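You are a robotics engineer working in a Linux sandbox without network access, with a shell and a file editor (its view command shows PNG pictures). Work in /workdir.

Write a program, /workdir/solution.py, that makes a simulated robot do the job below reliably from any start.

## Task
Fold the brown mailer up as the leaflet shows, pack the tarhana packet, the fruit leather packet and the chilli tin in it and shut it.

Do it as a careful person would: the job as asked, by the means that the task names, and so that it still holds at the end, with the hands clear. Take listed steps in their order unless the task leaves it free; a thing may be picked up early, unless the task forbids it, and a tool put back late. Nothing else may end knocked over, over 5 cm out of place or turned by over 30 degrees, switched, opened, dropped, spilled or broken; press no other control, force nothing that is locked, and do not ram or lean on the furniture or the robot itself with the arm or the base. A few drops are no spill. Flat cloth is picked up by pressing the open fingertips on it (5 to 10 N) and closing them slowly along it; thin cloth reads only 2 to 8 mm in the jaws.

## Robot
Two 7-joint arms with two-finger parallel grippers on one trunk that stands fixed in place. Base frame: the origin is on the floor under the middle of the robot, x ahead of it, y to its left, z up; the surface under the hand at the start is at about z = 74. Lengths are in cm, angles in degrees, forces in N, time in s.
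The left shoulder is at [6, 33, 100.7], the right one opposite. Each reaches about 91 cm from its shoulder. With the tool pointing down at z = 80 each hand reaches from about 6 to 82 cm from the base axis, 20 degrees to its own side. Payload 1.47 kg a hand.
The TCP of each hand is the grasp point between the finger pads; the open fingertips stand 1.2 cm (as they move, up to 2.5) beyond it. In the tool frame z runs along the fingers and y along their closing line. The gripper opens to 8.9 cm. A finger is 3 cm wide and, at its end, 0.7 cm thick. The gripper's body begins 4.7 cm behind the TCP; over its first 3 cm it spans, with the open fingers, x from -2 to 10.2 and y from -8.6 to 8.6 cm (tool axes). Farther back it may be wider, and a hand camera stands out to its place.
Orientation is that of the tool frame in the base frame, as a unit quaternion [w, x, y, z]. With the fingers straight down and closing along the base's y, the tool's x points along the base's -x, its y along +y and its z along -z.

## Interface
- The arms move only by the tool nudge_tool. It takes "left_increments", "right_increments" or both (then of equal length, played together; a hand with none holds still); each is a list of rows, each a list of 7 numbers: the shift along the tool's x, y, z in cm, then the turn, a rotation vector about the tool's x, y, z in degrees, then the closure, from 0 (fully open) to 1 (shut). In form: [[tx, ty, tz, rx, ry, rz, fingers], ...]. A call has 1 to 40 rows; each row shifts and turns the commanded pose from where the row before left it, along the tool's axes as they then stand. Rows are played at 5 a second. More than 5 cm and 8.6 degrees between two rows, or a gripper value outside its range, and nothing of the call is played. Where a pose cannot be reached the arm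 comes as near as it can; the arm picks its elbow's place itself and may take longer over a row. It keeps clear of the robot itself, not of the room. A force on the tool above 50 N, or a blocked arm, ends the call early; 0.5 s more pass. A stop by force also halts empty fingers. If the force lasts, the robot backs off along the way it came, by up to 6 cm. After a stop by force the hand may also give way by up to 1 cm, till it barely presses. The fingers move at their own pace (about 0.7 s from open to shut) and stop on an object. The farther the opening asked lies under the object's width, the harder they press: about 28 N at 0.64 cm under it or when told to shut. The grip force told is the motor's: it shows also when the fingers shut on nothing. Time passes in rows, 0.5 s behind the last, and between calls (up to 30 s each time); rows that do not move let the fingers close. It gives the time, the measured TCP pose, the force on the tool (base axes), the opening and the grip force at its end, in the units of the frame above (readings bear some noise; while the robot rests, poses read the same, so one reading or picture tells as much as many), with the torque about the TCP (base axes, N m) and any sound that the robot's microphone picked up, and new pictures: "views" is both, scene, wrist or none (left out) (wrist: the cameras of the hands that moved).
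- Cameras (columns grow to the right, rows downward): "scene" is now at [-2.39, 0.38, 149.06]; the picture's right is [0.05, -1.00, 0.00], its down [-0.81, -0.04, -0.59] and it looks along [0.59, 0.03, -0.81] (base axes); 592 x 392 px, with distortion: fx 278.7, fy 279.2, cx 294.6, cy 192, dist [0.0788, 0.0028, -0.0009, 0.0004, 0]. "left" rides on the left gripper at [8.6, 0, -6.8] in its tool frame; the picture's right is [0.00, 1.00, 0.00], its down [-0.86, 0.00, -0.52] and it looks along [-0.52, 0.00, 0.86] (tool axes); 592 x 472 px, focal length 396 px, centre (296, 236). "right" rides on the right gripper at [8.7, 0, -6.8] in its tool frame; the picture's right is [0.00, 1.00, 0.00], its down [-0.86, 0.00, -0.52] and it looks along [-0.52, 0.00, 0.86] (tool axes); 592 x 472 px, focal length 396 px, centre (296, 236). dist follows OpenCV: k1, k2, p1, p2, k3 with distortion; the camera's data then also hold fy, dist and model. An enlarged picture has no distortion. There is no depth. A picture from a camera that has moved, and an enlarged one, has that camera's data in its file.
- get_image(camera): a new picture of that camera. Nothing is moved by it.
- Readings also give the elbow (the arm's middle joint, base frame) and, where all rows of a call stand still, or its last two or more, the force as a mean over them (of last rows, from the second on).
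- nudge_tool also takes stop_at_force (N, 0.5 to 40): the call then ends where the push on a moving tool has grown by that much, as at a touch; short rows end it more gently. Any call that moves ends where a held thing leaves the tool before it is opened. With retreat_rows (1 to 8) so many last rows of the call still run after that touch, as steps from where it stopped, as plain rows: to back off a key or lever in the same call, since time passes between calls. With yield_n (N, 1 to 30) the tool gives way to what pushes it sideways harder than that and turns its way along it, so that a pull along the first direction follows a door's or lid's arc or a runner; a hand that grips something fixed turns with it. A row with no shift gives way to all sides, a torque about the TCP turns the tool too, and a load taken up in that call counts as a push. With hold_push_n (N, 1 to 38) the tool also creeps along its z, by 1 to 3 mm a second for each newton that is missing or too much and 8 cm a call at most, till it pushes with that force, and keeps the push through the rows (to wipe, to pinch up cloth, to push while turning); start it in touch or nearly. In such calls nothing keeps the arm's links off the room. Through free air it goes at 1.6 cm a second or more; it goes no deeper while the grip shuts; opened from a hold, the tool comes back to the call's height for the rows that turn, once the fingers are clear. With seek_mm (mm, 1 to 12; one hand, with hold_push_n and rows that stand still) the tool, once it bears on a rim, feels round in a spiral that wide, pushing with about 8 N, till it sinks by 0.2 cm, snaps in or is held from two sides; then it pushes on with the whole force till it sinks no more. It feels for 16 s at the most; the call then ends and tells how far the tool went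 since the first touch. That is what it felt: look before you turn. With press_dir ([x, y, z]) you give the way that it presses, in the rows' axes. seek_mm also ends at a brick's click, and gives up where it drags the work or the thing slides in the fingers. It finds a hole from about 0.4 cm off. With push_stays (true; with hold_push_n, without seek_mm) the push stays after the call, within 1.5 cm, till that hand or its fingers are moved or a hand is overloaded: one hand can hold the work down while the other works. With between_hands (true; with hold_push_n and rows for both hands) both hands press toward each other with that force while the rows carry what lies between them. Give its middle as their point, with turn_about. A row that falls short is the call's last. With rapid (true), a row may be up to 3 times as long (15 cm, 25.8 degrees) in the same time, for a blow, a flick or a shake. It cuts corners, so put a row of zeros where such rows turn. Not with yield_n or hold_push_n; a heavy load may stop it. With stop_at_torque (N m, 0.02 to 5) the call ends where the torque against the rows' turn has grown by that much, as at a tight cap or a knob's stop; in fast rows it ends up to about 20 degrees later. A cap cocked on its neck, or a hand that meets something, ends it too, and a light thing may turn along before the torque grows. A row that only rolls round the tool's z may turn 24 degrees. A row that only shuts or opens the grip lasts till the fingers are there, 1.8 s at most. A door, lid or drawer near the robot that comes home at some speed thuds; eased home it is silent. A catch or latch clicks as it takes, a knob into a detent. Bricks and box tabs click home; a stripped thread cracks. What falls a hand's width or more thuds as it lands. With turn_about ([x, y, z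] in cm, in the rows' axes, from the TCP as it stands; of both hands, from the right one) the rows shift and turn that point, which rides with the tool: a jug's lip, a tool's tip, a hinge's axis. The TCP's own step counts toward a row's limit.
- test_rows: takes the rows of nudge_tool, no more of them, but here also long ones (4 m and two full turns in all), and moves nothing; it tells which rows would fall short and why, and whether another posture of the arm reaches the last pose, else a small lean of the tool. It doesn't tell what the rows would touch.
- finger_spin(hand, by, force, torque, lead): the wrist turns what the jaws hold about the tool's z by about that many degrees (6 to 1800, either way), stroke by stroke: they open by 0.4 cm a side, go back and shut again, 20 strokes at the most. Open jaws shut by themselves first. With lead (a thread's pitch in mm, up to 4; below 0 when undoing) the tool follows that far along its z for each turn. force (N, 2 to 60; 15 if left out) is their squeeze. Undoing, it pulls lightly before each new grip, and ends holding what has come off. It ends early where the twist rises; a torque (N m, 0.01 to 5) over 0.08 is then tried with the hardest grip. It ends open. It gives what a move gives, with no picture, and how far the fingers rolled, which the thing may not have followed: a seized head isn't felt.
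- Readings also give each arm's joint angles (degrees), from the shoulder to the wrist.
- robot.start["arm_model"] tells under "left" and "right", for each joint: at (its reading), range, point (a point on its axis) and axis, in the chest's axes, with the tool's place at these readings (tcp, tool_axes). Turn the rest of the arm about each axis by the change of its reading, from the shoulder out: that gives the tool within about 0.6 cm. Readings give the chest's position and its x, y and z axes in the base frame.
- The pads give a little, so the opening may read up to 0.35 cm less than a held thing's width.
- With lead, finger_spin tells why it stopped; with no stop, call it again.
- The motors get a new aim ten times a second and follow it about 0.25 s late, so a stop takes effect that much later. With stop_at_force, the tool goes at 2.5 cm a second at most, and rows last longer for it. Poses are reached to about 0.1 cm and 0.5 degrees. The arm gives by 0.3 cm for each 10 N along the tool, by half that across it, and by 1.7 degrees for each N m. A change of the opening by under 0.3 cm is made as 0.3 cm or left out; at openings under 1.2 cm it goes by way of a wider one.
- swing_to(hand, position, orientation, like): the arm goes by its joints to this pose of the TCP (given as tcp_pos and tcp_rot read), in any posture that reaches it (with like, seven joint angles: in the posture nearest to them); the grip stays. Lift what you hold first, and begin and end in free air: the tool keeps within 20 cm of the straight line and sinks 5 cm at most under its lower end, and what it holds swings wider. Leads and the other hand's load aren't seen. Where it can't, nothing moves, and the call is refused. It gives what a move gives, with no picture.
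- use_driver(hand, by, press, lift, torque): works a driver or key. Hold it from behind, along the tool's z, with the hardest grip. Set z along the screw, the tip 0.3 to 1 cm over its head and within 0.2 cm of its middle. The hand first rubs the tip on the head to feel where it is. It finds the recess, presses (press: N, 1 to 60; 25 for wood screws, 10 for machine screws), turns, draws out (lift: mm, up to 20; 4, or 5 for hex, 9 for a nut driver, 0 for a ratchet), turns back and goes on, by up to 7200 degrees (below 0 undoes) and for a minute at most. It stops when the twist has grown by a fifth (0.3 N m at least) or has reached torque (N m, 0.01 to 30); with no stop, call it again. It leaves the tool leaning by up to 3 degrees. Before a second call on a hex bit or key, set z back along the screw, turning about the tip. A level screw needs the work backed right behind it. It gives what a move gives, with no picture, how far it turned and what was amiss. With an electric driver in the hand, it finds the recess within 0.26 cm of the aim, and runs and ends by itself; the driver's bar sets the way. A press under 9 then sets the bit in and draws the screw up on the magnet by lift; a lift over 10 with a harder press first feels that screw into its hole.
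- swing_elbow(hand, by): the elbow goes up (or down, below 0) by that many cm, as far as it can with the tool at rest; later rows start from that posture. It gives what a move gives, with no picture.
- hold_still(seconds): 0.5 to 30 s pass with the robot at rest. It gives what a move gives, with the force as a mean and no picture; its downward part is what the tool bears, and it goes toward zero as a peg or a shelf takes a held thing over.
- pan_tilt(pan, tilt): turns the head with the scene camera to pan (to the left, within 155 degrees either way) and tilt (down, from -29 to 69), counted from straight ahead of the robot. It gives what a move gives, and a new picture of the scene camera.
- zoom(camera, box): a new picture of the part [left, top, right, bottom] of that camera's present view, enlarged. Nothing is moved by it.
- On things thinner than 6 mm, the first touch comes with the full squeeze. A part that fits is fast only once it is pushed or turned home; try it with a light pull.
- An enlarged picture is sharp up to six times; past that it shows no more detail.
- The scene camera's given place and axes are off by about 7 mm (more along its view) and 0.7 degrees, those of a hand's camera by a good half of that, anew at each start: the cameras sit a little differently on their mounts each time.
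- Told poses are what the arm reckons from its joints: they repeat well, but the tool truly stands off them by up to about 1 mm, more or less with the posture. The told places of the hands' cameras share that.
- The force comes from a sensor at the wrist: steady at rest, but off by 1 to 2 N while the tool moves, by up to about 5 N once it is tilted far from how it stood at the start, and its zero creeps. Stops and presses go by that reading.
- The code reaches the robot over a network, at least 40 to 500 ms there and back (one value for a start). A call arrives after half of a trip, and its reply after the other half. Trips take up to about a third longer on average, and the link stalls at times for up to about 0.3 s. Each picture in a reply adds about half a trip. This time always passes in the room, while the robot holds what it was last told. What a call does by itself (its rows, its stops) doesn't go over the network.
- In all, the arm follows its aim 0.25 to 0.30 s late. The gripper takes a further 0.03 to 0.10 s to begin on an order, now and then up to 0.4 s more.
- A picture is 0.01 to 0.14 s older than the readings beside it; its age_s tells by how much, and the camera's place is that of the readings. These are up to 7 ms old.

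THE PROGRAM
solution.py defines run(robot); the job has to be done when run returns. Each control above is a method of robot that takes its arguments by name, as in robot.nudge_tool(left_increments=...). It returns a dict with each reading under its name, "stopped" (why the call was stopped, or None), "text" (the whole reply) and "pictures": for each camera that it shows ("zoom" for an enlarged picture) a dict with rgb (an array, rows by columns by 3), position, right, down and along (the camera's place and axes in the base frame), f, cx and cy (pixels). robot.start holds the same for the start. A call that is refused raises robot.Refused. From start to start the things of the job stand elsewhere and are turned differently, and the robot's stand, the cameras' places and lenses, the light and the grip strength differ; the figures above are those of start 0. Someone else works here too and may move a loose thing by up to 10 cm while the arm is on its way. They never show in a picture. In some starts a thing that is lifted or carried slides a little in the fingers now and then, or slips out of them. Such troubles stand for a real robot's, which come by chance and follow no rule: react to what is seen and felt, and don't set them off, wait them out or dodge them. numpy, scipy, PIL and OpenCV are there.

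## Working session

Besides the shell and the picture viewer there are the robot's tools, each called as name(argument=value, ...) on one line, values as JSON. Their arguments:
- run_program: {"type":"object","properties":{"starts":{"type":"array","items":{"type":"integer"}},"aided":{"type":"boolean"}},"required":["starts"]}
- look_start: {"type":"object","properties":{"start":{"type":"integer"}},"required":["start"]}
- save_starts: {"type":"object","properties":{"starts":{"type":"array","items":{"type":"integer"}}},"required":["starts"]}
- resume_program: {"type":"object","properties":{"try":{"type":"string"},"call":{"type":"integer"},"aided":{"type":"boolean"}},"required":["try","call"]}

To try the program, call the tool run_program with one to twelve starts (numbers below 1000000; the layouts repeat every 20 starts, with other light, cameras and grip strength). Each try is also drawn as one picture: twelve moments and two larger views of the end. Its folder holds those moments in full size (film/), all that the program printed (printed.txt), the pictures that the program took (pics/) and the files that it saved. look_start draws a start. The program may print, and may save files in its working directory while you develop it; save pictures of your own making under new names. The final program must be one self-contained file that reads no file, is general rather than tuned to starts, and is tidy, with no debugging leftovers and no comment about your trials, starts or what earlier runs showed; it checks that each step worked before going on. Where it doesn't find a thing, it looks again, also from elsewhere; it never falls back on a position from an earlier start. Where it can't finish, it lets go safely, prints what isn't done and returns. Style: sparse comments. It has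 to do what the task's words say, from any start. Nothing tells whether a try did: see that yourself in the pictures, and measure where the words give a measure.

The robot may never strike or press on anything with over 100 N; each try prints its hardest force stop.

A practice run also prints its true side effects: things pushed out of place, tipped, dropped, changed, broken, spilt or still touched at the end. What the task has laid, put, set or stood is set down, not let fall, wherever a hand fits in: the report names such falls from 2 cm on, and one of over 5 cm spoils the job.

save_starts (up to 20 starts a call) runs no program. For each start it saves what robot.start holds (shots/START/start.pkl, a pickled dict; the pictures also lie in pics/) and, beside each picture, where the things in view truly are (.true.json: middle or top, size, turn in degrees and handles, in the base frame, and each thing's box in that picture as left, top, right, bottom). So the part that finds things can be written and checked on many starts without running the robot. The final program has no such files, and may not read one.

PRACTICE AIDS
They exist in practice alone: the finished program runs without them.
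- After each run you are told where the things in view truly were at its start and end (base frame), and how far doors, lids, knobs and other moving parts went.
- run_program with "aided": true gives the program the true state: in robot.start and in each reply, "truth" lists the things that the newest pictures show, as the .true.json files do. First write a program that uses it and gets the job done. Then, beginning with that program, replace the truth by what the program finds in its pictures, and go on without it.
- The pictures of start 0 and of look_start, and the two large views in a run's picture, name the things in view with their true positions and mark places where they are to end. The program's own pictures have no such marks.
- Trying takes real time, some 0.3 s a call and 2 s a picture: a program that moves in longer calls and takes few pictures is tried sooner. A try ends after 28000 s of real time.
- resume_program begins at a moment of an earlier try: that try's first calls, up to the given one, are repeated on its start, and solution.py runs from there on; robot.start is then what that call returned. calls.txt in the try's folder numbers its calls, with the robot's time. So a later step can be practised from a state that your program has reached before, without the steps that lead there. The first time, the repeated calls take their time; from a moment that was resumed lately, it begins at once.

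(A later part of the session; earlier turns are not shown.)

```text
truly, at the start (base frame, cm): brown mailer middle [65.5, 9.0, 74.1], turned 30.0 degrees; tarhana packet middle [45.3, 45.0, 75.4], turned 83.0 degrees; brown mailer inside top [65.3, 9.4, 74.3], turned 30.0 degrees; fruit leather packet middle [74.9, 36.5, 75.0], turned 79.0 degrees; chilli tin middle [52.6, -13.7, 75.5], turned -124.0 degrees; brown mailer tuck flap middle [52.6, 31.6, 74.1], turned to -0.0 degrees (shut 90.0, open 0.0); brown mailer left inner wall middle [49.6, 0.0, 74.1], turned to 0.0 degrees (shut 90.0, open 0.0); brown mailer left wall top middle [52.3, 1.5, 74.1], turned to 0.0 degrees (shut 90.0, open 0.0); brown mailer left lid wing middle [47.8, 19.5, 74.1], turned to 0.0 degrees (shut 90.0, open 0.0); brown mailer left outer wall middle [54.9, 3.0, 74.1], turned to 0.0 degrees (shut 90.0, open 0.0); brown mailer lid middle [56.8, 24.4, 74.1], turned to 0.0 degrees (shut 90.0, open 0.0); brown mailer left back ear middle [51.0, 10.9, 74.1], turned to 0.0 degrees (shut 90.0, open 0.0); brown mailer left front ear middle [59.6, -4.4, 74.1], turned to -0.0 degrees (shut 90.0, open 0.0); brown mailer right lid wing middle [65.6, 29.5, 74.1], turned to 0.0 degrees (shut 90.0, open 0.0); brown mailer back wall middle [61.1, 16.8, 74.1], turned to -0.0 degrees (shut 90.0, open 0.0); brown mailer front wall middle [69.8, 1.3, 74.1], turned to 0.0 degrees (shut 90.0, open 0.0)
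truly, at the end (base frame, cm): brown mailer middle [46.1, 0.2, 74.1], turned -91.0 degrees; fruit leather packet middle [47.0, 2.5, 78.1], turned 179.0 degrees; brown mailer right wall top middle [46.0, -8.8, 79.7], turned to 86.3 degrees (shut 90.0, open 0.0); brown mailer right outer wall middle [46.0, -9.1, 76.9], turned to 89.5 degrees (shut 90.0, open 0.0); brown mailer right lid wing middle [45.9, -7.9, 77.4], turned to 92.7 degrees (shut 90.0, open 0.0); brown mailer right inner wall middle [46.0, -8.4, 77.0], turned to 92.9 degrees (shut 90.0, open 0.0); brown mailer right front ear middle [42.5, -8.7, 76.8], turned to 89.5 degrees (shut 90.0, open 0.0); brown mailer left wall top middle [46.3, 9.2, 79.7], turned to 87.7 degrees (shut 90.0, open 0.0); brown mailer lid middle [46.2, 0.2, 79.4], turned to 91.0 degrees (shut 90.0, open 0.0); brown mailer left outer wall middle [46.3, 9.6, 76.9], turned to 89.5 degrees (shut 90.0, open 0.0); brown mailer left front ear middle [42.9, 9.3, 76.8], turned to 89.5 degrees (shut 90.0, open 0.0); brown mailer left lid wing middle [46.3, 8.4, 77.4], turned to 91.2 degrees (shut 90.0, open 0.0); brown mailer left inner wall middle [46.3, 8.9, 77.0], turned to 91.5 degrees (shut 90.0, open 0.0); brown mailer back wall middle [52.2, 0.1, 76.9], turned to 91.2 degrees (shut 90.0, open 0.0); brown mailer tuck flap middle [40.3, 0.3, 76.8], turned to 88.6 degrees (shut 90.0, open 0.0); brown mailer front wall middle [40.0, 0.4, 76.9], turned to 89.2 degrees (shut 90.0, open 0.0)
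truly, parts that move: brown mailer tuck flap turns from 90 (shut) to 0 (open) degrees: -0 at the start, -1.1 to 107.9 on the way, 88.6 at the end; brown mailer left inner wall turns from 90 (shut) to 0 (open) degrees: 0 at the start, 0 to 108.1 on the way, 91.5 at the end; brown mailer left wall top turns from 90 (shut) to 0 (open) degrees: 0 at the start, 0 to 98.6 on the way, 87.7 at the end; brown mailer left lid wing turns from 90 (shut) to 0 (open) degrees: 0 at the start, 0 to 155.8 on the way, 91.2 at the end; brown mailer left outer wall turns from 90 (shut) to 0 (open) degrees: 0 at the start, -0.3 to 90.5 on the way, 89.5 at the end; brown mailer lid turns from 90 (shut) to 0 (open) degrees: 0 at the start, -37.2 to 91 on the way, 91 at the end; brown mailer left back ear turns from 90 (shut) to 0 (open) degrees: 0 at the start, -65.1 to 142.9 on the way, 89.5 at the end; brown mailer left front ear turns from 90 (shut) to 0 (open) degrees: -0 at the start, -4.9 to 148.3 on the way, 89.5 at the end
[477 1034s] END close_lid

start 209: the program ran to its end; ended at 927 s after 448 calls; force stops 0; side effects: none; picture: runs/057_start209/film.png
truly, at the start (base frame, cm): brown mailer middle [46.3, -6.0, 74.1], turned -75.0 degrees; tarhana packet middle [51.0, 23.7, 75.4], turned 28.0 degrees; brown mailer inside top [46.7, -5.9, 74.3], turned -75.0 degrees; fruit leather packet middle [73.5, 17.0, 75.0], turned 143.0 degrees; chilli tin middle [64.3, -34.0, 75.5], turned 50.0 degrees; brown mailer left inner wall middle [41.5, 11.6, 74.1], turned to 0.0 degrees (shut 90.0, open 0.0); brown mailer left wall top middle [42.3, 8.6, 74.1], turned to 0.0 degrees (shut 90.0, open 0.0); brown mailer left outer wall middle [43.1, 5.7,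 74.1], turned to 0.0 degrees (shut 90.0, open 0.0); brown mailer left back ear middle [51.7, 7.6, 74.1], turned to 0.0 degrees (shut 90.0, open 0.0); brown mailer right front ear middle [40.9, -19.6, 74.1], turned to -0.0 degrees (shut 90.0, open 0.0); brown mailer right outer wall middle [49.4, -17.7, 74.1], turned to 0.0 degrees (shut 90.0, open 0.0); brown mailer left front ear middle [34.8, 3.0, 74.1], turned to -0.0 degrees (shut 90.0, open 0.0); brown mailer right wall top middle [50.2, -20.7, 74.1], turned to 0.0 degrees (shut 90.0, open 0.0); brown mailer right inner wall middle [51.0, -23.6, 74.1], turned to 0.0 degrees (shut 90.0, open 0.0); brown mailer front wall middle [37.7, -8.3, 74.1], turned to 0.0 degrees (shut 90.0, open 0.0); brown mailer left lid wing middle [60.8, 8.5, 74.1], turned to 0.0 degrees (shut 90.0, open 0.0)
truly, at the end (base frame, cm): brown mailer middle [43.8, 0.5, 74.1], turned -91.0 degrees; fruit leather packet middle [44.8, 2.9, 78.1], turned -1.0 degrees; brown mailer right wall top middle [43.6, -8.6, 79.7], turned to 85.4 degrees (shut 90.0, open 0.0); brown mailer right outer wall middle [43.6, -8.9, 76.9], turned to 89.5 degrees (shut 90.0, open 0.0); brown mailer right lid wing middle [43.6, -7.7, 77.4], turned to 92.5 degrees (shut 90.0, open 0.0); brown mailer right inner wall middle [43.7, -8.2, 77.0], turned to 93.8 degrees (shut 90.0, open 0.0); brown mailer right front ear middle [40.2, -8.5, 76.8], turned to 89.5 degrees (shut 90.0, open 0.0); brown mailer left wall top middle [43.9, 9.5, 79.7], turned to 86.1 degrees (shut 90.0, open 0.0); brown mailer lid middle [43.8, 0.5, 79.4], turned to 90.9 degrees (shut 90.0, open 0.0); brown mailer left outer wall middle [43.9, 9.8, 76.9], turned to 89.5 degrees (shut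 90.0, open 0.0); brown mailer left front ear middle [40.4, 9.5, 76.8], turned to 89.5 degrees (shut 90.0, open 0.0); brown mailer left lid wing middle [43.8, 8.6, 77.4], turned to 91.2 degrees (shut 90.0, open 0.0); brown mailer left inner wall middle [43.9, 9.1, 77.0], turned to 93.1 degrees (shut 90.0, open 0.0); brown mailer back wall middle [49.9, 0.4, 76.9], turned to 91.3 degrees (shut 90.0, open 0.0); brown mailer tuck flap middle [37.9, 0.5, 76.8], turned to 88.6 degrees (shut 90.0, open 0.0); brown mailer front wall middle [37.6, 0.5, 76.9], turned to 89.1 degrees (shut 90.0, open 0.0)
truly, parts that move: brown mailer left inner wall turns from 90 (shut) to 0 (open) degrees: 0 at the start, 0 to 99.3 on the way, 93.1 at the end; brown mailer left wall top turns from 90 (shut) to 0 (open) degrees: 0 at the start, 0 to 99.4 on the way, 86.1 at the end; brown mailer left outer wall turns from 90 (shut) to 0 (open) degrees: 0 at the start, -0.6 to 90.5 on the way, 89.5 at the end; brown mailer left back ear turns from 90 (shut) to 0 (open) degrees: 0 at the start, -65.6 to 140 on the way, 89.5 at the end; brown mailer right front ear turns from 90 (shut) to 0 (open) degrees: -0 at the start, -9.8 to 147.7 on the way, 89.5 at the end; brown mailer right outer wall turns from 90 (shut) to 0 (open) degrees: 0 at the start, 0 to 90.5 on the way, 89.5 at the end; brown mailer left front ear turns from 90 (shut) to 0 (open) degrees: -0 at the start, -9.8 to 152.1 on the way, 89.5 at the end; brown mailer right wall top turns from 90 (shut) to 0 (open) degrees: 0 at the start, -0.1 to 98.5 on the way, 85.4 at the end
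[448 926s] END close_lid

start 211: the program ran to its end; ended at 996 s after 515 calls; force stops 0; side effects: none; picture: runs/057_start211/film.png
truly, at the start (base frame, cm): brown mailer middle [66.7, 9.8, 74.1], turned 65.0 degrees; tarhana packet middle [62.8, 37.6, 75.4], turned -151.0 degrees; brown mailer inside top [66.3, 9.9, 74.3], turned 65.0 degrees; fruit leather packet middle [83.5, 41.2, 75.0], turned 130.0 degrees; chilli tin middle [77.0, -17.3, 75.5], turned 127.0 degrees; brown mailer left inner wall middle [58.9, -6.7, 74.1], turned to 0.0 degrees (shut 90.0, open 0.0); brown mailer left back ear middle [53.7, 2.9, 74.1], turned to 0.0 degrees (shut 90.0, open 0.0); brown mailer left wall top middle [60.2, -4.0, 74.1], turned to 0.0 degrees (shut 90.0, open 0.0); brown mailer left outer wall middle [61.5, -1.2, 74.1], turned to 0.0 degrees (shut 90.0, open 0.0); brown mailer left lid wing middle [46.2, 8.2, 74.1], turned to 0.0 degrees (shut 90.0, open 0.0); brown mailer left front ear middle [69.6, -4.6, 74.1], turned to -0.0 degrees (shut 90.0, open 0.0); brown mailer back wall middle [58.6, 13.6, 74.1], turned to -0.0 degrees (shut 90.0, open 0.0); brown mailer lid middle [50.8, 17.3, 74.1], turned to -0.0 degrees (shut 90.0, open 0.0); brown mailer tuck flap middle [43.2, 20.9, 74.1], turned to -0.0 degrees (shut 90.0, open 0.0); brown mailer front wall middle [74.7, 5.9, 74.1], turned to 0.0 degrees (shut 90.0, open 0.0)
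truly, at the end (base frame, cm): brown mailer middle [55.7, 0.4, 74.1], turned -91.0 degrees; fruit leather packet middle [56.6, 2.6, 78.1], turned -2.0 degrees; brown mailer right wall top middle [55.5, -8.6, 79.7], turned to 85.5 degrees (shut 90.0, open 0.0); brown mailer right outer wall middle [55.5, -9.0, 76.9], turned to 89.5 degrees (shut 90.0, open 0.0); brown mailer right lid wing middle [55.4, -7.7, 77.4], turned to 92.4 degrees (shut 90.0, open 0.0); brown mailer right inner wall middle [55.5, -8.3, 77.0], turned to 93.7 degrees (shut 90.0, open 0.0); brown mailer right front ear middle [52.0, -8.6, 76.8], turned to 89.5 degrees (shut 90.0, open 0.0); brown mailer left wall top middle [55.9, 9.4, 79.7], turned to 87.5 degrees (shut 90.0, open 0.0); brown mailer lid middle [55.7, 0.4, 79.4], turned to 90.9 degrees (shut 90.0, open 0.0); brown mailer left front ear middle [52.4, 9.5, 76.8], turned to 89.5 degrees (shut 90.0, open 0.0); brown mailer left outer wall middle [55.9, 9.7, 76.9], turned to 89.5 degrees (shut 90.0, open 0.0); brown mailer left lid wing middle [55.8, 8.5, 77.4], turned to 90.8 degrees (shut 90.0, open 0.0); brown mailer left inner wall middle [55.9, 9.0, 77.0], turned to 91.8 degrees (shut 90.0, open 0.0); brown mailer back wall middle [61.8, 0.2, 76.9], turned to 91.2 degrees (shut 90.0, open 0.0); brown mailer tuck flap middle [49.8, 0.5, 76.8], turned to 88.6 degrees (shut 90.0, open 0.0); brown mailer front wall middle [49.5, 0.5, 76.9], turned to 89.2 degrees (shut 90.0, open 0.0)
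truly, parts that move: brown mailer left inner wall turns from 90 (shut) to 0 (open) degrees: 0 at the start, 0 to 109 on the way, 91.8 at the end; brown mailer left back ear turns from 90 (shut) to 0 (open) degrees: 0 at the start, -64.3 to 139 on the way, 89.5 at the end; brown mailer left wall top turns from 90 (shut) to 0 (open) degrees: 0 at the start, 0 to 99.4 on the way, 87.5 at the end; brown mailer left outer wall turns from 90 (shut) to 0 (open) degrees: 0 at the start, 0 to 90.4 on the way, 89.5 at the end; brown mailer left lid wing turns from 90 (shut) to 0 (open) degrees: 0 at the start, -0.5 to 155.3 on the way, 90.8 at the end; brown mailer left front ear turns from 90 (shut) to 0 (open) degrees: -0 at the start, -0.2 to 149.8 on the way, 89.5 at the end; brown mailer back wall turns from 90 (shut) to 0 (open) degrees: -0 at the start, -0 to 158 on the way, 91.2 at the end; brown mailer lid turns from 90 (shut) to 0 (open) degrees: -0 at the start, -37.7 to 91 on the way, 90.9 at the end
[515 995s] END close_lid

start 212: the program ran to its end; ended at 888 s after 500 calls; force stops 0; side effects: none; picture: runs/057_start212/film.png
truly, at the start (base frame, cm): brown mailer middle [56.4, -12.8, 74.1], turned -153.0 degrees; tarhana packet middle [69.7, 14.5, 75.4], turned -177.0 degrees; brown mailer inside top [56.5, -13.2, 74.3], turned -153.0 degrees; fruit leather packet middle [52.9, 24.4, 75.0], turned -66.0 degrees; chilli tin middle [49.7, -45.9, 75.5], turned -147.0 degrees; brown mailer right inner wall middle [40.2, -21.2, 74.1], turned to 0.0 degrees (shut 90.0, open 0.0); brown mailer right wall top middle [42.9, -19.8, 74.1], turned to 0.0 degrees (shut 90.0, open 0.0); brown mailer right outer wall middle [45.6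, -18.4, 74.1], turned to 0.0 degrees (shut 90.0, open 0.0); brown mailer right back ear middle [50.0, -26.0, 74.1], turned to 0.0 degrees (shut 90.0, open 0.0); brown mailer front wall middle [52.3, -4.9, 74.1], turned to 0.0 degrees (shut 90.0, open 0.0); brown mailer right front ear middle [41.9, -10.4, 74.1], turned to -0.0 degrees (shut 90.0, open 0.0); brown mailer left front ear middle [62.7, 0.4, 74.1], turned to -0.0 degrees (shut 90.0, open 0.0); brown mailer right lid wing middle [55.5, -33.3, 74.1], turned to 0.0 degrees (shut 90.0, open 0.0); brown mailer back wall middle [60.5, -20.7, 74.1], turned to -0.0 degrees (shut 90.0, open 0.0); brown mailer lid middle [64.5, -28.5, 74.1], turned to -0.0 degrees (shut 90.0, open 0.0); brown mailer left outer wall middle [67.1, -7.2, 74.1], turned to 0.0 degrees (shut 90.0, open 0.0)
truly, at the end (base frame, cm): brown mailer middle [46.6, 0.0, 74.1], turned -91.0 degrees; tarhana packet middle [47.4, 2.1, 75.7], turned 0.0 degrees; brown mailer inside top [47.0, 0.0, 74.3], turned -91.0 degrees; fruit leather packet middle [46.6, 12.2, 75.0], turned 179.0 degrees; chilli tin middle [44.1, -4.3, 75.8], turned 44.0 degrees; brown mailer right lid wing middle [52.9, -10.3, 85.8], turned to 0.6 degrees (shut 90.0, open 0.0); brown mailer left lid wing middle [53.2, 10.2, 85.8], turned to 0.0 degrees (shut 90.0, open 0.0); brown mailer left wall top middle [46.7, 9.1, 79.7], turned to 88.6 degrees (shut 90.0, open 0.0); brown mailer right wall top middle [46.5, -9.0, 79.7], turned to 87.2 degrees (shut 90.0, open 0.0); brown mailer tuck flap middle [53.3, 0.0, 94.0], turned to 0.0 degrees (shut 90.0, open 0.0); brown mailer left outer wall middle [46.7, 9.4, 76.9], turned to 89.5 degrees (shut 90.0, open 0.0); brown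 mailer right outer wall middle [46.5, -9.3, 76.9], turned to 89.5 degrees (shut 90.0, open 0.0); brown mailer left front ear middle [43.3, 9.1, 76.8], turned to 89.5 degrees (shut 90.0, open 0.0); brown mailer right front ear middle [43.1, -8.9, 76.8], turned to 89.5 degrees (shut 90.0, open 0.0); brown mailer left inner wall middle [46.7, 8.7, 77.0], turned to 90.7 degrees (shut 90.0, open 0.0); brown mailer right inner wall middle [46.5, -8.6, 77.0], turned to 92.0 degrees (shut 90.0, open 0.0)
truly, parts that move: brown mailer right inner wall turns from 90 (shut) to 0 (open) degrees: 0 at the start, 0 to 108.4 on the way, 92 at the end; brown mailer right wall top turns from 90 (shut) to 0 (open) degrees: 0 at the start, 0 to 98.9 on the way, 87.2 at the end; brown mailer right outer wall turns from 90 (shut) to 0 (open) degrees: 0 at the start, 0 to 90.5 on the way, 89.5 at the end; brown mailer right back ear turns from 90 (shut) to 0 (open) degrees: 0 at the start, -65.8 to 145.4 on the way, 89.5 at the end; brown mailer front wall turns from 90 (shut) to 0 (open) degrees: 0 at the start, 0 to 139 on the way, 89.4 at the end; brown mailer right front ear turns from 90 (shut) to 0 (open) degrees: -0 at the start, -9.2 to 149.3 on the way, 89.5 at the end; brown mailer left front ear turns from 90 (shut) to 0 (open) degrees: -0 at the start, -9.2 to 152.8 on the way, 89.5 at the end; brown mailer right lid wing turns from 90 (shut) to 0 (open) degrees: 0 at the start, 0 to 12.1 on the way, 0.6 at the end
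[363 752s] FAILED pack fruit leather packet Stuck('the fruit leather packet slipped out of the fingers') carry_in:1336/check_load:843
[396 784s] FAILED pack fruit leather packet Stuck('cannot get hold of the fruit leather packet') carry_in:1319/pick:835
[429 816s] FAILED pack fruit leather packet Stuck('cannot get hold of the fruit leather packet') carry_in:1319/pick:835
[462 847s] FAILED pack fruit leather packet Stuck('cannot get hold of the fruit leather packet') carry_in:1319/pick:835
[495 878s] FAILED pack fruit leather packet Stuck('cannot get hold of the fruit leather packet') carry_in:1319/pick:835
[500 888s] END pack fruit leather packet

start 213: the program ran to its end; ended at 901 s after 434 calls; force stops 0; side effects: none; picture: runs/057_start213/film.png
truly, at the start (base frame, cm): brown mailer middle [43.0, 0.0, 74.1], turned -96.0 degrees; tarhana packet middle [67.3, 30.7, 75.4], turned 168.0 degrees; brown mailer inside top [43.4, 0.0, 74.3], turned -96.0 degrees; fruit leather packet middle [69.2, 19.2, 75.0], turned 148.0 degrees; chilli tin middle [49.0, -33.4, 75.5], turned -129.0 degrees; brown mailer right wall top middle [41.5, -15.1, 74.1], turned to 0.0 degrees (shut 90.0, open 0.0); brown mailer right outer wall middle [41.8, -12.0, 74.1], turned to 0.0 degrees (shut 90.0, open 0.0); brown mailer right inner wall middle [41.2, -18.1, 74.1], turned to 0.0 degrees (shut 90.0, open 0.0); brown mailer right back ear middle [50.6, -12.5, 74.1], turned to 0.0 degrees (shut 90.0, open 0.0); brown mailer right front ear middle [33.1, -10.7, 74.1], turned to -0.0 degrees (shut 90.0, open 0.0); brown mailer right lid wing middle [59.7, -11.9, 74.1], turned to 0.0 degrees (shut 90.0, open 0.0); brown mailer back wall middle [51.9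, -0.8, 74.1], turned to -0.0 degrees (shut 90.0, open 0.0); brown mailer front wall middle [34.2, 0.9, 74.1], turned to 0.0 degrees (shut 90.0, open 0.0); brown mailer left inner wall middle [44.8, 18.2, 74.1], turned to 0.0 degrees (shut 90.0, open 0.0); brown mailer left wall top middle [44.5, 15.2, 74.1], turned to 0.0 degrees (shut 90.0, open 0.0); brown mailer lid middle [60.6, -1.7, 74.1], turned to -0.0 degrees (shut 90.0, open 0.0)
truly, at the end (base frame, cm): brown mailer middle [43.9, 0.2, 74.1], turned -90.0 degrees; fruit leather packet middle [44.6, 2.6, 78.1], turned 0.0 degrees; brown mailer right wall top middle [43.9, -8.8, 79.7], turned to 86.2 degrees (shut 90.0, open 0.0); brown mailer right outer wall middle [43.9, -9.1, 76.9], turned to 89.5 degrees (shut 90.0, open 0.0); brown mailer right lid wing middle [43.8, -7.9, 77.4], turned to 91.9 degrees (shut 90.0, open 0.0); brown mailer right inner wall middle [43.9, -8.4, 77.0], turned to 93.0 degrees (shut 90.0, open 0.0); brown mailer right front ear middle [40.4, -8.8, 76.8], turned to 89.5 degrees (shut 90.0, open 0.0); brown mailer left wall top middle [44.0, 9.2, 79.7], turned to 89.6 degrees (shut 90.0, open 0.0); brown mailer lid middle [44.0, 0.2, 79.4], turned to 90.9 degrees (shut 90.0, open 0.0); brown mailer left outer wall middle [44.0, 9.6, 76.9], turned to 89.5 degrees (shut 90.0, open 0.0); brown mailer left front ear middle [40.5, 9.3, 76.8], turned to 89.5 degrees (shut 90.0, open 0.0); brown mailer left lid wing middle [43.9, 8.4, 77.4], turned to 90.8 degrees (shut 90.0, open 0.0); brown mailer left inner wall middle [44.0, 8.9, 77.0], turned to 89.6 degrees (shut 90.0, open 0.0); brown mailer back wall middle [50.0, 0.2, 76.9], turned to 91.3 degrees (shut 90.0, open 0.0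); brown mailer tuck flap middle [38.0, 0.3, 76.8], turned to 88.6 degrees (shut 90.0, open 0.0); brown mailer front wall middle [37.7, 0.3, 76.9], turned to 89.2 degrees (shut 90.0, open 0.0)
truly, parts that move: brown mailer right wall top turns from 90 (shut) to 0 (open) degrees: 0 at the start, 0 to 98.2 on the way, 86.2 at the end; brown mailer right outer wall turns from 90 (shut) to 0 (open) degrees: 0 at the start, 0 to 90.6 on the way, 89.5 at the end; brown mailer right inner wall turns from 90 (shut) to 0 (open) degrees: 0 at the start, 0 to 109.5 on the way, 93 at the end; brown mailer right back ear turns from 90 (shut) to 0 (open) degrees: 0 at the start, -61.5 to 143.5 on the way, 89.5 at the end; brown mailer right front ear turns from 90 (shut) to 0 (open) degrees: -0 at the start, -9.8 to 150.7 on the way, 89.5 at the end; brown mailer right lid wing turns from 90 (shut) to 0 (open) degrees: 0 at the start, 0 to 156.9 on the way, 91.9 at the end; brown mailer back wall turns from 90 (shut) to 0 (open) degrees: -0 at the start, -0 to 157.1 on the way, 91.3 at the end; brown mailer front wall turns from 90 (shut) to 0 (open) degrees: 0 at the start, 0 to 139.3 on the way, 89.2 at the end
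[434 901s] END close_lid

start 215: the program ran to its end; ended at 1011 s after 489 calls; force stops 0; side effects: none; picture: runs/057_start215/film.png
truly, at the start (base frame, cm): brown mailer middle [70.0, 8.2, 74.1], turned 113.0 degrees; tarhana packet middle [70.6, 31.7, 75.4], turned 161.0 degrees; brown mailer inside top [69.7, 8.0, 74.3], turned 113.0 degrees; fruit leather packet middle [52.2, 22.5, 75.0], turned 52.0 degrees; chilli tin middle [61.2, -33.7, 75.5], turned -119.0 degrees; brown mailer tuck flap middle [46.0, -1.8, 74.1], turned to -0.0 degrees (shut 90.0, open 0.0); brown mailer lid middle [53.8, 1.4, 74.1], turned to -0.0 degrees (shut 90.0, open 0.0); brown mailer right lid wing middle [49.7, 10.7, 74.1], turned to 0.0 degrees (shut 90.0, open 0.0); brown mailer left lid wing middle [57.6, -8.1, 74.1], turned to 0.0 degrees (shut 90.0, open 0.0); brown mailer right back ear middle [57.4, 15.6, 74.1], turned to 0.0 degrees (shut 90.0, open 0.0); brown mailer right inner wall middle [63.0, 25.0, 74.1], turned to 0.0 degrees (shut 90.0, open 0.0); brown mailer right wall top middle [64.2, 22.2, 74.1], turned to 0.0 degrees (shut 90.0, open 0.0); brown mailer back wall middle [61.8, 4.7, 74.1], turned to -0.0 degrees (shut 90.0, open 0.0); brown mailer right outer wall middle [65.4, 19.4, 74.1], turned to 0.0 degrees (shut 90.0, open 0.0); brown mailer left back ear middle [66.5, -6.0, 74.1], turned to 0.0 degrees (shut 90.0, open 0.0)
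truly, at the end (base frame, cm): brown mailer middle [45.7, 0.0, 74.1], turned -92.0 degrees; fruit leather packet middle [46.4, 2.4, 78.1], turned 177.0 degrees; brown mailer right wall top middle [45.4, -9.0, 79.7], turned to 89.1 degrees (shut 90.0, open 0.0); brown mailer right outer wall middle [45.4, -9.3, 76.9], turned to 89.5 degrees (shut 90.0, open 0.0); brown mailer right lid wing middle [45.4, -8.2, 77.4], turned to 90.5 degrees (shut 90.0, open 0.0); brown mailer right inner wall middle [45.4, -8.6, 77.0], turned to 90.1 degrees (shut 90.0, open 0.0); brown mailer right front ear middle [41.9, -8.8, 76.8], turned to 89.5 degrees (shut 90.0, open 0.0); brown mailer left wall top middle [46.1, 9.0, 79.7], turned to 88.6 degrees (shut 90.0, open 0.0); brown mailer lid middle [45.8, 0.0, 79.4], turned to 91.0 degrees (shut 90.0, open 0.0); brown mailer left front ear middle [42.6, 9.2, 76.8], turned to 89.5 degrees (shut 90.0, open 0.0); brown mailer left outer wall middle [46.1, 9.4, 76.9], turned to 89.5 degrees (shut 90.0, open 0.0); brown mailer left lid wing middle [46.0, 8.2, 77.4], turned to 89.9 degrees (shut 90.0, open 0.0); brown mailer left inner wall middle [46.1, 8.7, 77.0], turned to 90.6 degrees (shut 90.0, open 0.0); brown mailer back wall middle [51.8, -0.2, 76.9], turned to 91.2 degrees (shut 90.0, open 0.0); brown mailer tuck flap middle [39.8, 0.2, 76.8], turned to 88.6 degrees (shut 90.0, open 0.0); brown mailer front wall middle [39.5, 0.3, 76.9], turned to 89.2 degrees (shut 90.0, open 0.0)
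truly, parts that move: brown mailer tuck flap turns from 90 (shut) to 0 (open) degrees: -0 at the start, -0.8 to 108.6 on the way, 88.6 at the end; brown mailer lid turns from 90 (shut) to 0 (open) degrees: -0 at the start, -37.6 to 91 on the way, 91 at the end; brown mailer right lid wing turns from 90 (shut) to 0 (open) degrees: 0 at the start, 0 to 155.7 on the way, 90.5 at the end; brown mailer left lid wing turns from 90 (shut) to 0 (open) degrees: 0 at the start, 0 to 154.6 on the way, 89.9 at the end; brown mailer right back ear turns from 90 (shut) to 0 (open) degrees: 0 at the start, -63.6 to 145.3 on the way, 89.5 at the end; brown mailer right inner wall turns from 90 (shut) to 0 (open) degrees: 0 at the start, 0 to 108.1 on the way, 90.1 at the end; brown mailer right wall top turns from 90 (shut) to 0 (open) degrees: 0 at the start, 0 to 98.6 on the way, 89.1 at the end; brown mailer back wall turns from 90 (shut) to 0 (open) degrees: -0 at the start, -0 to 157.6 on the way, 91.2 at the end
[489 1010s] END close_lid

start 216: the program ran to its end; ended at 996 s after 489 calls; force stops 0; side effects: none; picture: runs/057_start216/film.png
truly, at the start (base frame, cm): brown mailer middle [63.0, -11.8, 74.1], turned 59.0 degrees; tarhana packet middle [51.4, 18.2, 75.4], turned 99.0 degrees; brown mailer inside top [62.6, -11.6, 74.3], turned 59.0 degrees; fruit leather packet middle [68.6, 22.6, 75.0], turned 139.0 degrees; chilli tin middle [64.0, -38.2, 75.5], turned -82.0 degrees; brown mailer right lid wing middle [52.9, 6.1, 74.1], turned to 0.0 degrees (shut 90.0, open 0.0); brown mailer tuck flap middle [40.6, 1.5, 74.1], turned to -0.0 degrees (shut 90.0, open 0.0); brown mailer left back ear middle [49.5, -17.4, 74.1], turned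 to 0.0 degrees (shut 90.0, open 0.0); brown mailer left lid wing middle [42.5, -11.5, 74.1], turned to 0.0 degrees (shut 90.0, open 0.0); brown mailer lid middle [47.8, -2.8, 74.1], turned to -0.0 degrees (shut 90.0, open 0.0); brown mailer left inner wall middle [53.7, -27.5, 74.1], turned to 0.0 degrees (shut 90.0, open 0.0); brown mailer left wall top middle [55.3, -24.9, 74.1], turned to 0.0 degrees (shut 90.0, open 0.0); brown mailer right back ear middle [61.4, 2.8, 74.1], turned to 0.0 degrees (shut 90.0, open 0.0); brown mailer left outer wall middle [56.8, -22.2, 74.1], turned to 0.0 degrees (shut 90.0, open 0.0); brown mailer back wall middle [55.3, -7.2, 74.1], turned to -0.0 degrees (shut 90.0, open 0.0); brown mailer left front ear middle [64.6, -26.3, 74.1], turned to -0.0 degrees (shut 90.0, open 0.0)
truly, at the end (base frame, cm): brown mailer middle [50.7, 0.1, 74.1], turned -90.0 degrees; fruit leather packet middle [51.5, 2.5, 78.1], turned 0.0 degrees; brown mailer right wall top middle [50.7, -8.9, 79.7], turned to 90.2 degrees (shut 90.0, open 0.0); brown mailer right outer wall middle [50.7, -9.2, 76.9], turned to 89.5 degrees (shut 90.0, open 0.0); brown mailer right lid wing middle [50.6, -8.0, 77.4], turned to 91.1 degrees (shut 90.0, open 0.0); brown mailer right inner wall middle [50.7, -8.5, 76.9], turned to 89.1 degrees (shut 90.0, open 0.0); brown mailer right front ear middle [47.2, -8.9, 76.8], turned to 89.5 degrees (shut 90.0, open 0.0); brown mailer left wall top middle [50.7, 9.2, 79.7], turned to 89.3 degrees (shut 90.0, open 0.0); brown mailer lid middle [50.8, 0.1, 79.4], turned to 91.0 degrees (shut 90.0, open 0.0); brown mailer left outer wall middle [50.7, 9.5, 76.9], turned to 89.5 degrees (shut 90.0, open 0.0); brown mailer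 left front ear middle [47.3, 9.2, 76.8], turned to 89.5 degrees (shut 90.0, open 0.0); brown mailer left lid wing middle [50.7, 8.4, 77.4], turned to 89.1 degrees (shut 90.0, open 0.0); brown mailer left inner wall middle [50.7, 8.8, 77.0], turned to 89.9 degrees (shut 90.0, open 0.0); brown mailer back wall middle [56.8, 0.1, 76.9], turned to 91.2 degrees (shut 90.0, open 0.0); brown mailer tuck flap middle [44.8, 0.2, 76.8], turned to 88.5 degrees (shut 90.0, open 0.0); brown mailer front wall middle [44.5, 0.2, 76.9], turned to 89.2 degrees (shut 90.0, open 0.0)
truly, parts that move: brown mailer right lid wing turns from 90 (shut) to 0 (open) degrees: 0 at the start, 0 to 157.7 on the way, 91.1 at the end; brown mailer tuck flap turns from 90 (shut) to 0 (open) degrees: -0 at the start, -1.3 to 107.7 on the way, 88.5 at the end; brown mailer left back ear turns from 90 (shut) to 0 (open) degrees: 0 at the start, -62 to 139.5 on the way, 89.5 at the end; brown mailer left lid wing turns from 90 (shut) to 0 (open) degrees: 0 at the start, -0.7 to 152.9 on the way, 89.1 at the end; brown mailer lid turns from 90 (shut) to 0 (open) degrees: -0 at the start, -37.9 to 91 on the way, 91 at the end; brown mailer left inner wall turns from 90 (shut) to 0 (open) degrees: 0 at the start, 0 to 109.1 on the way, 89.9 at the end; brown mailer left wall top turns from 90 (shut) to 0 (open) degrees: 0 at the start, 0 to 99.4 on the way, 89.3 at the end; brown mailer right back ear turns from 90 (shut) to 0 (open) degrees: 0 at the start, -62 to 143.8 on the way, 89.5 at the end
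[489 995s] END close_lid
```

```bash
cd /workdir && ls && wc -l src/*.py
```

```text
__pycache__
build.py
crop.py
dev
geo.py
mk.sh
pics
rect.py
runs
sheet.py
shots
sol_v1.py
solution.py
src
src_bak1
src_bak2
start0
top.py
v
  129 src/a_geo.py
  268 src/b_see.py
  187 src/c_arms.py
  273 src/d_bench.py
  163 src/e_open.py
  269 src/f_fold.py
  238 src/g_shut.py
 1527 total
```

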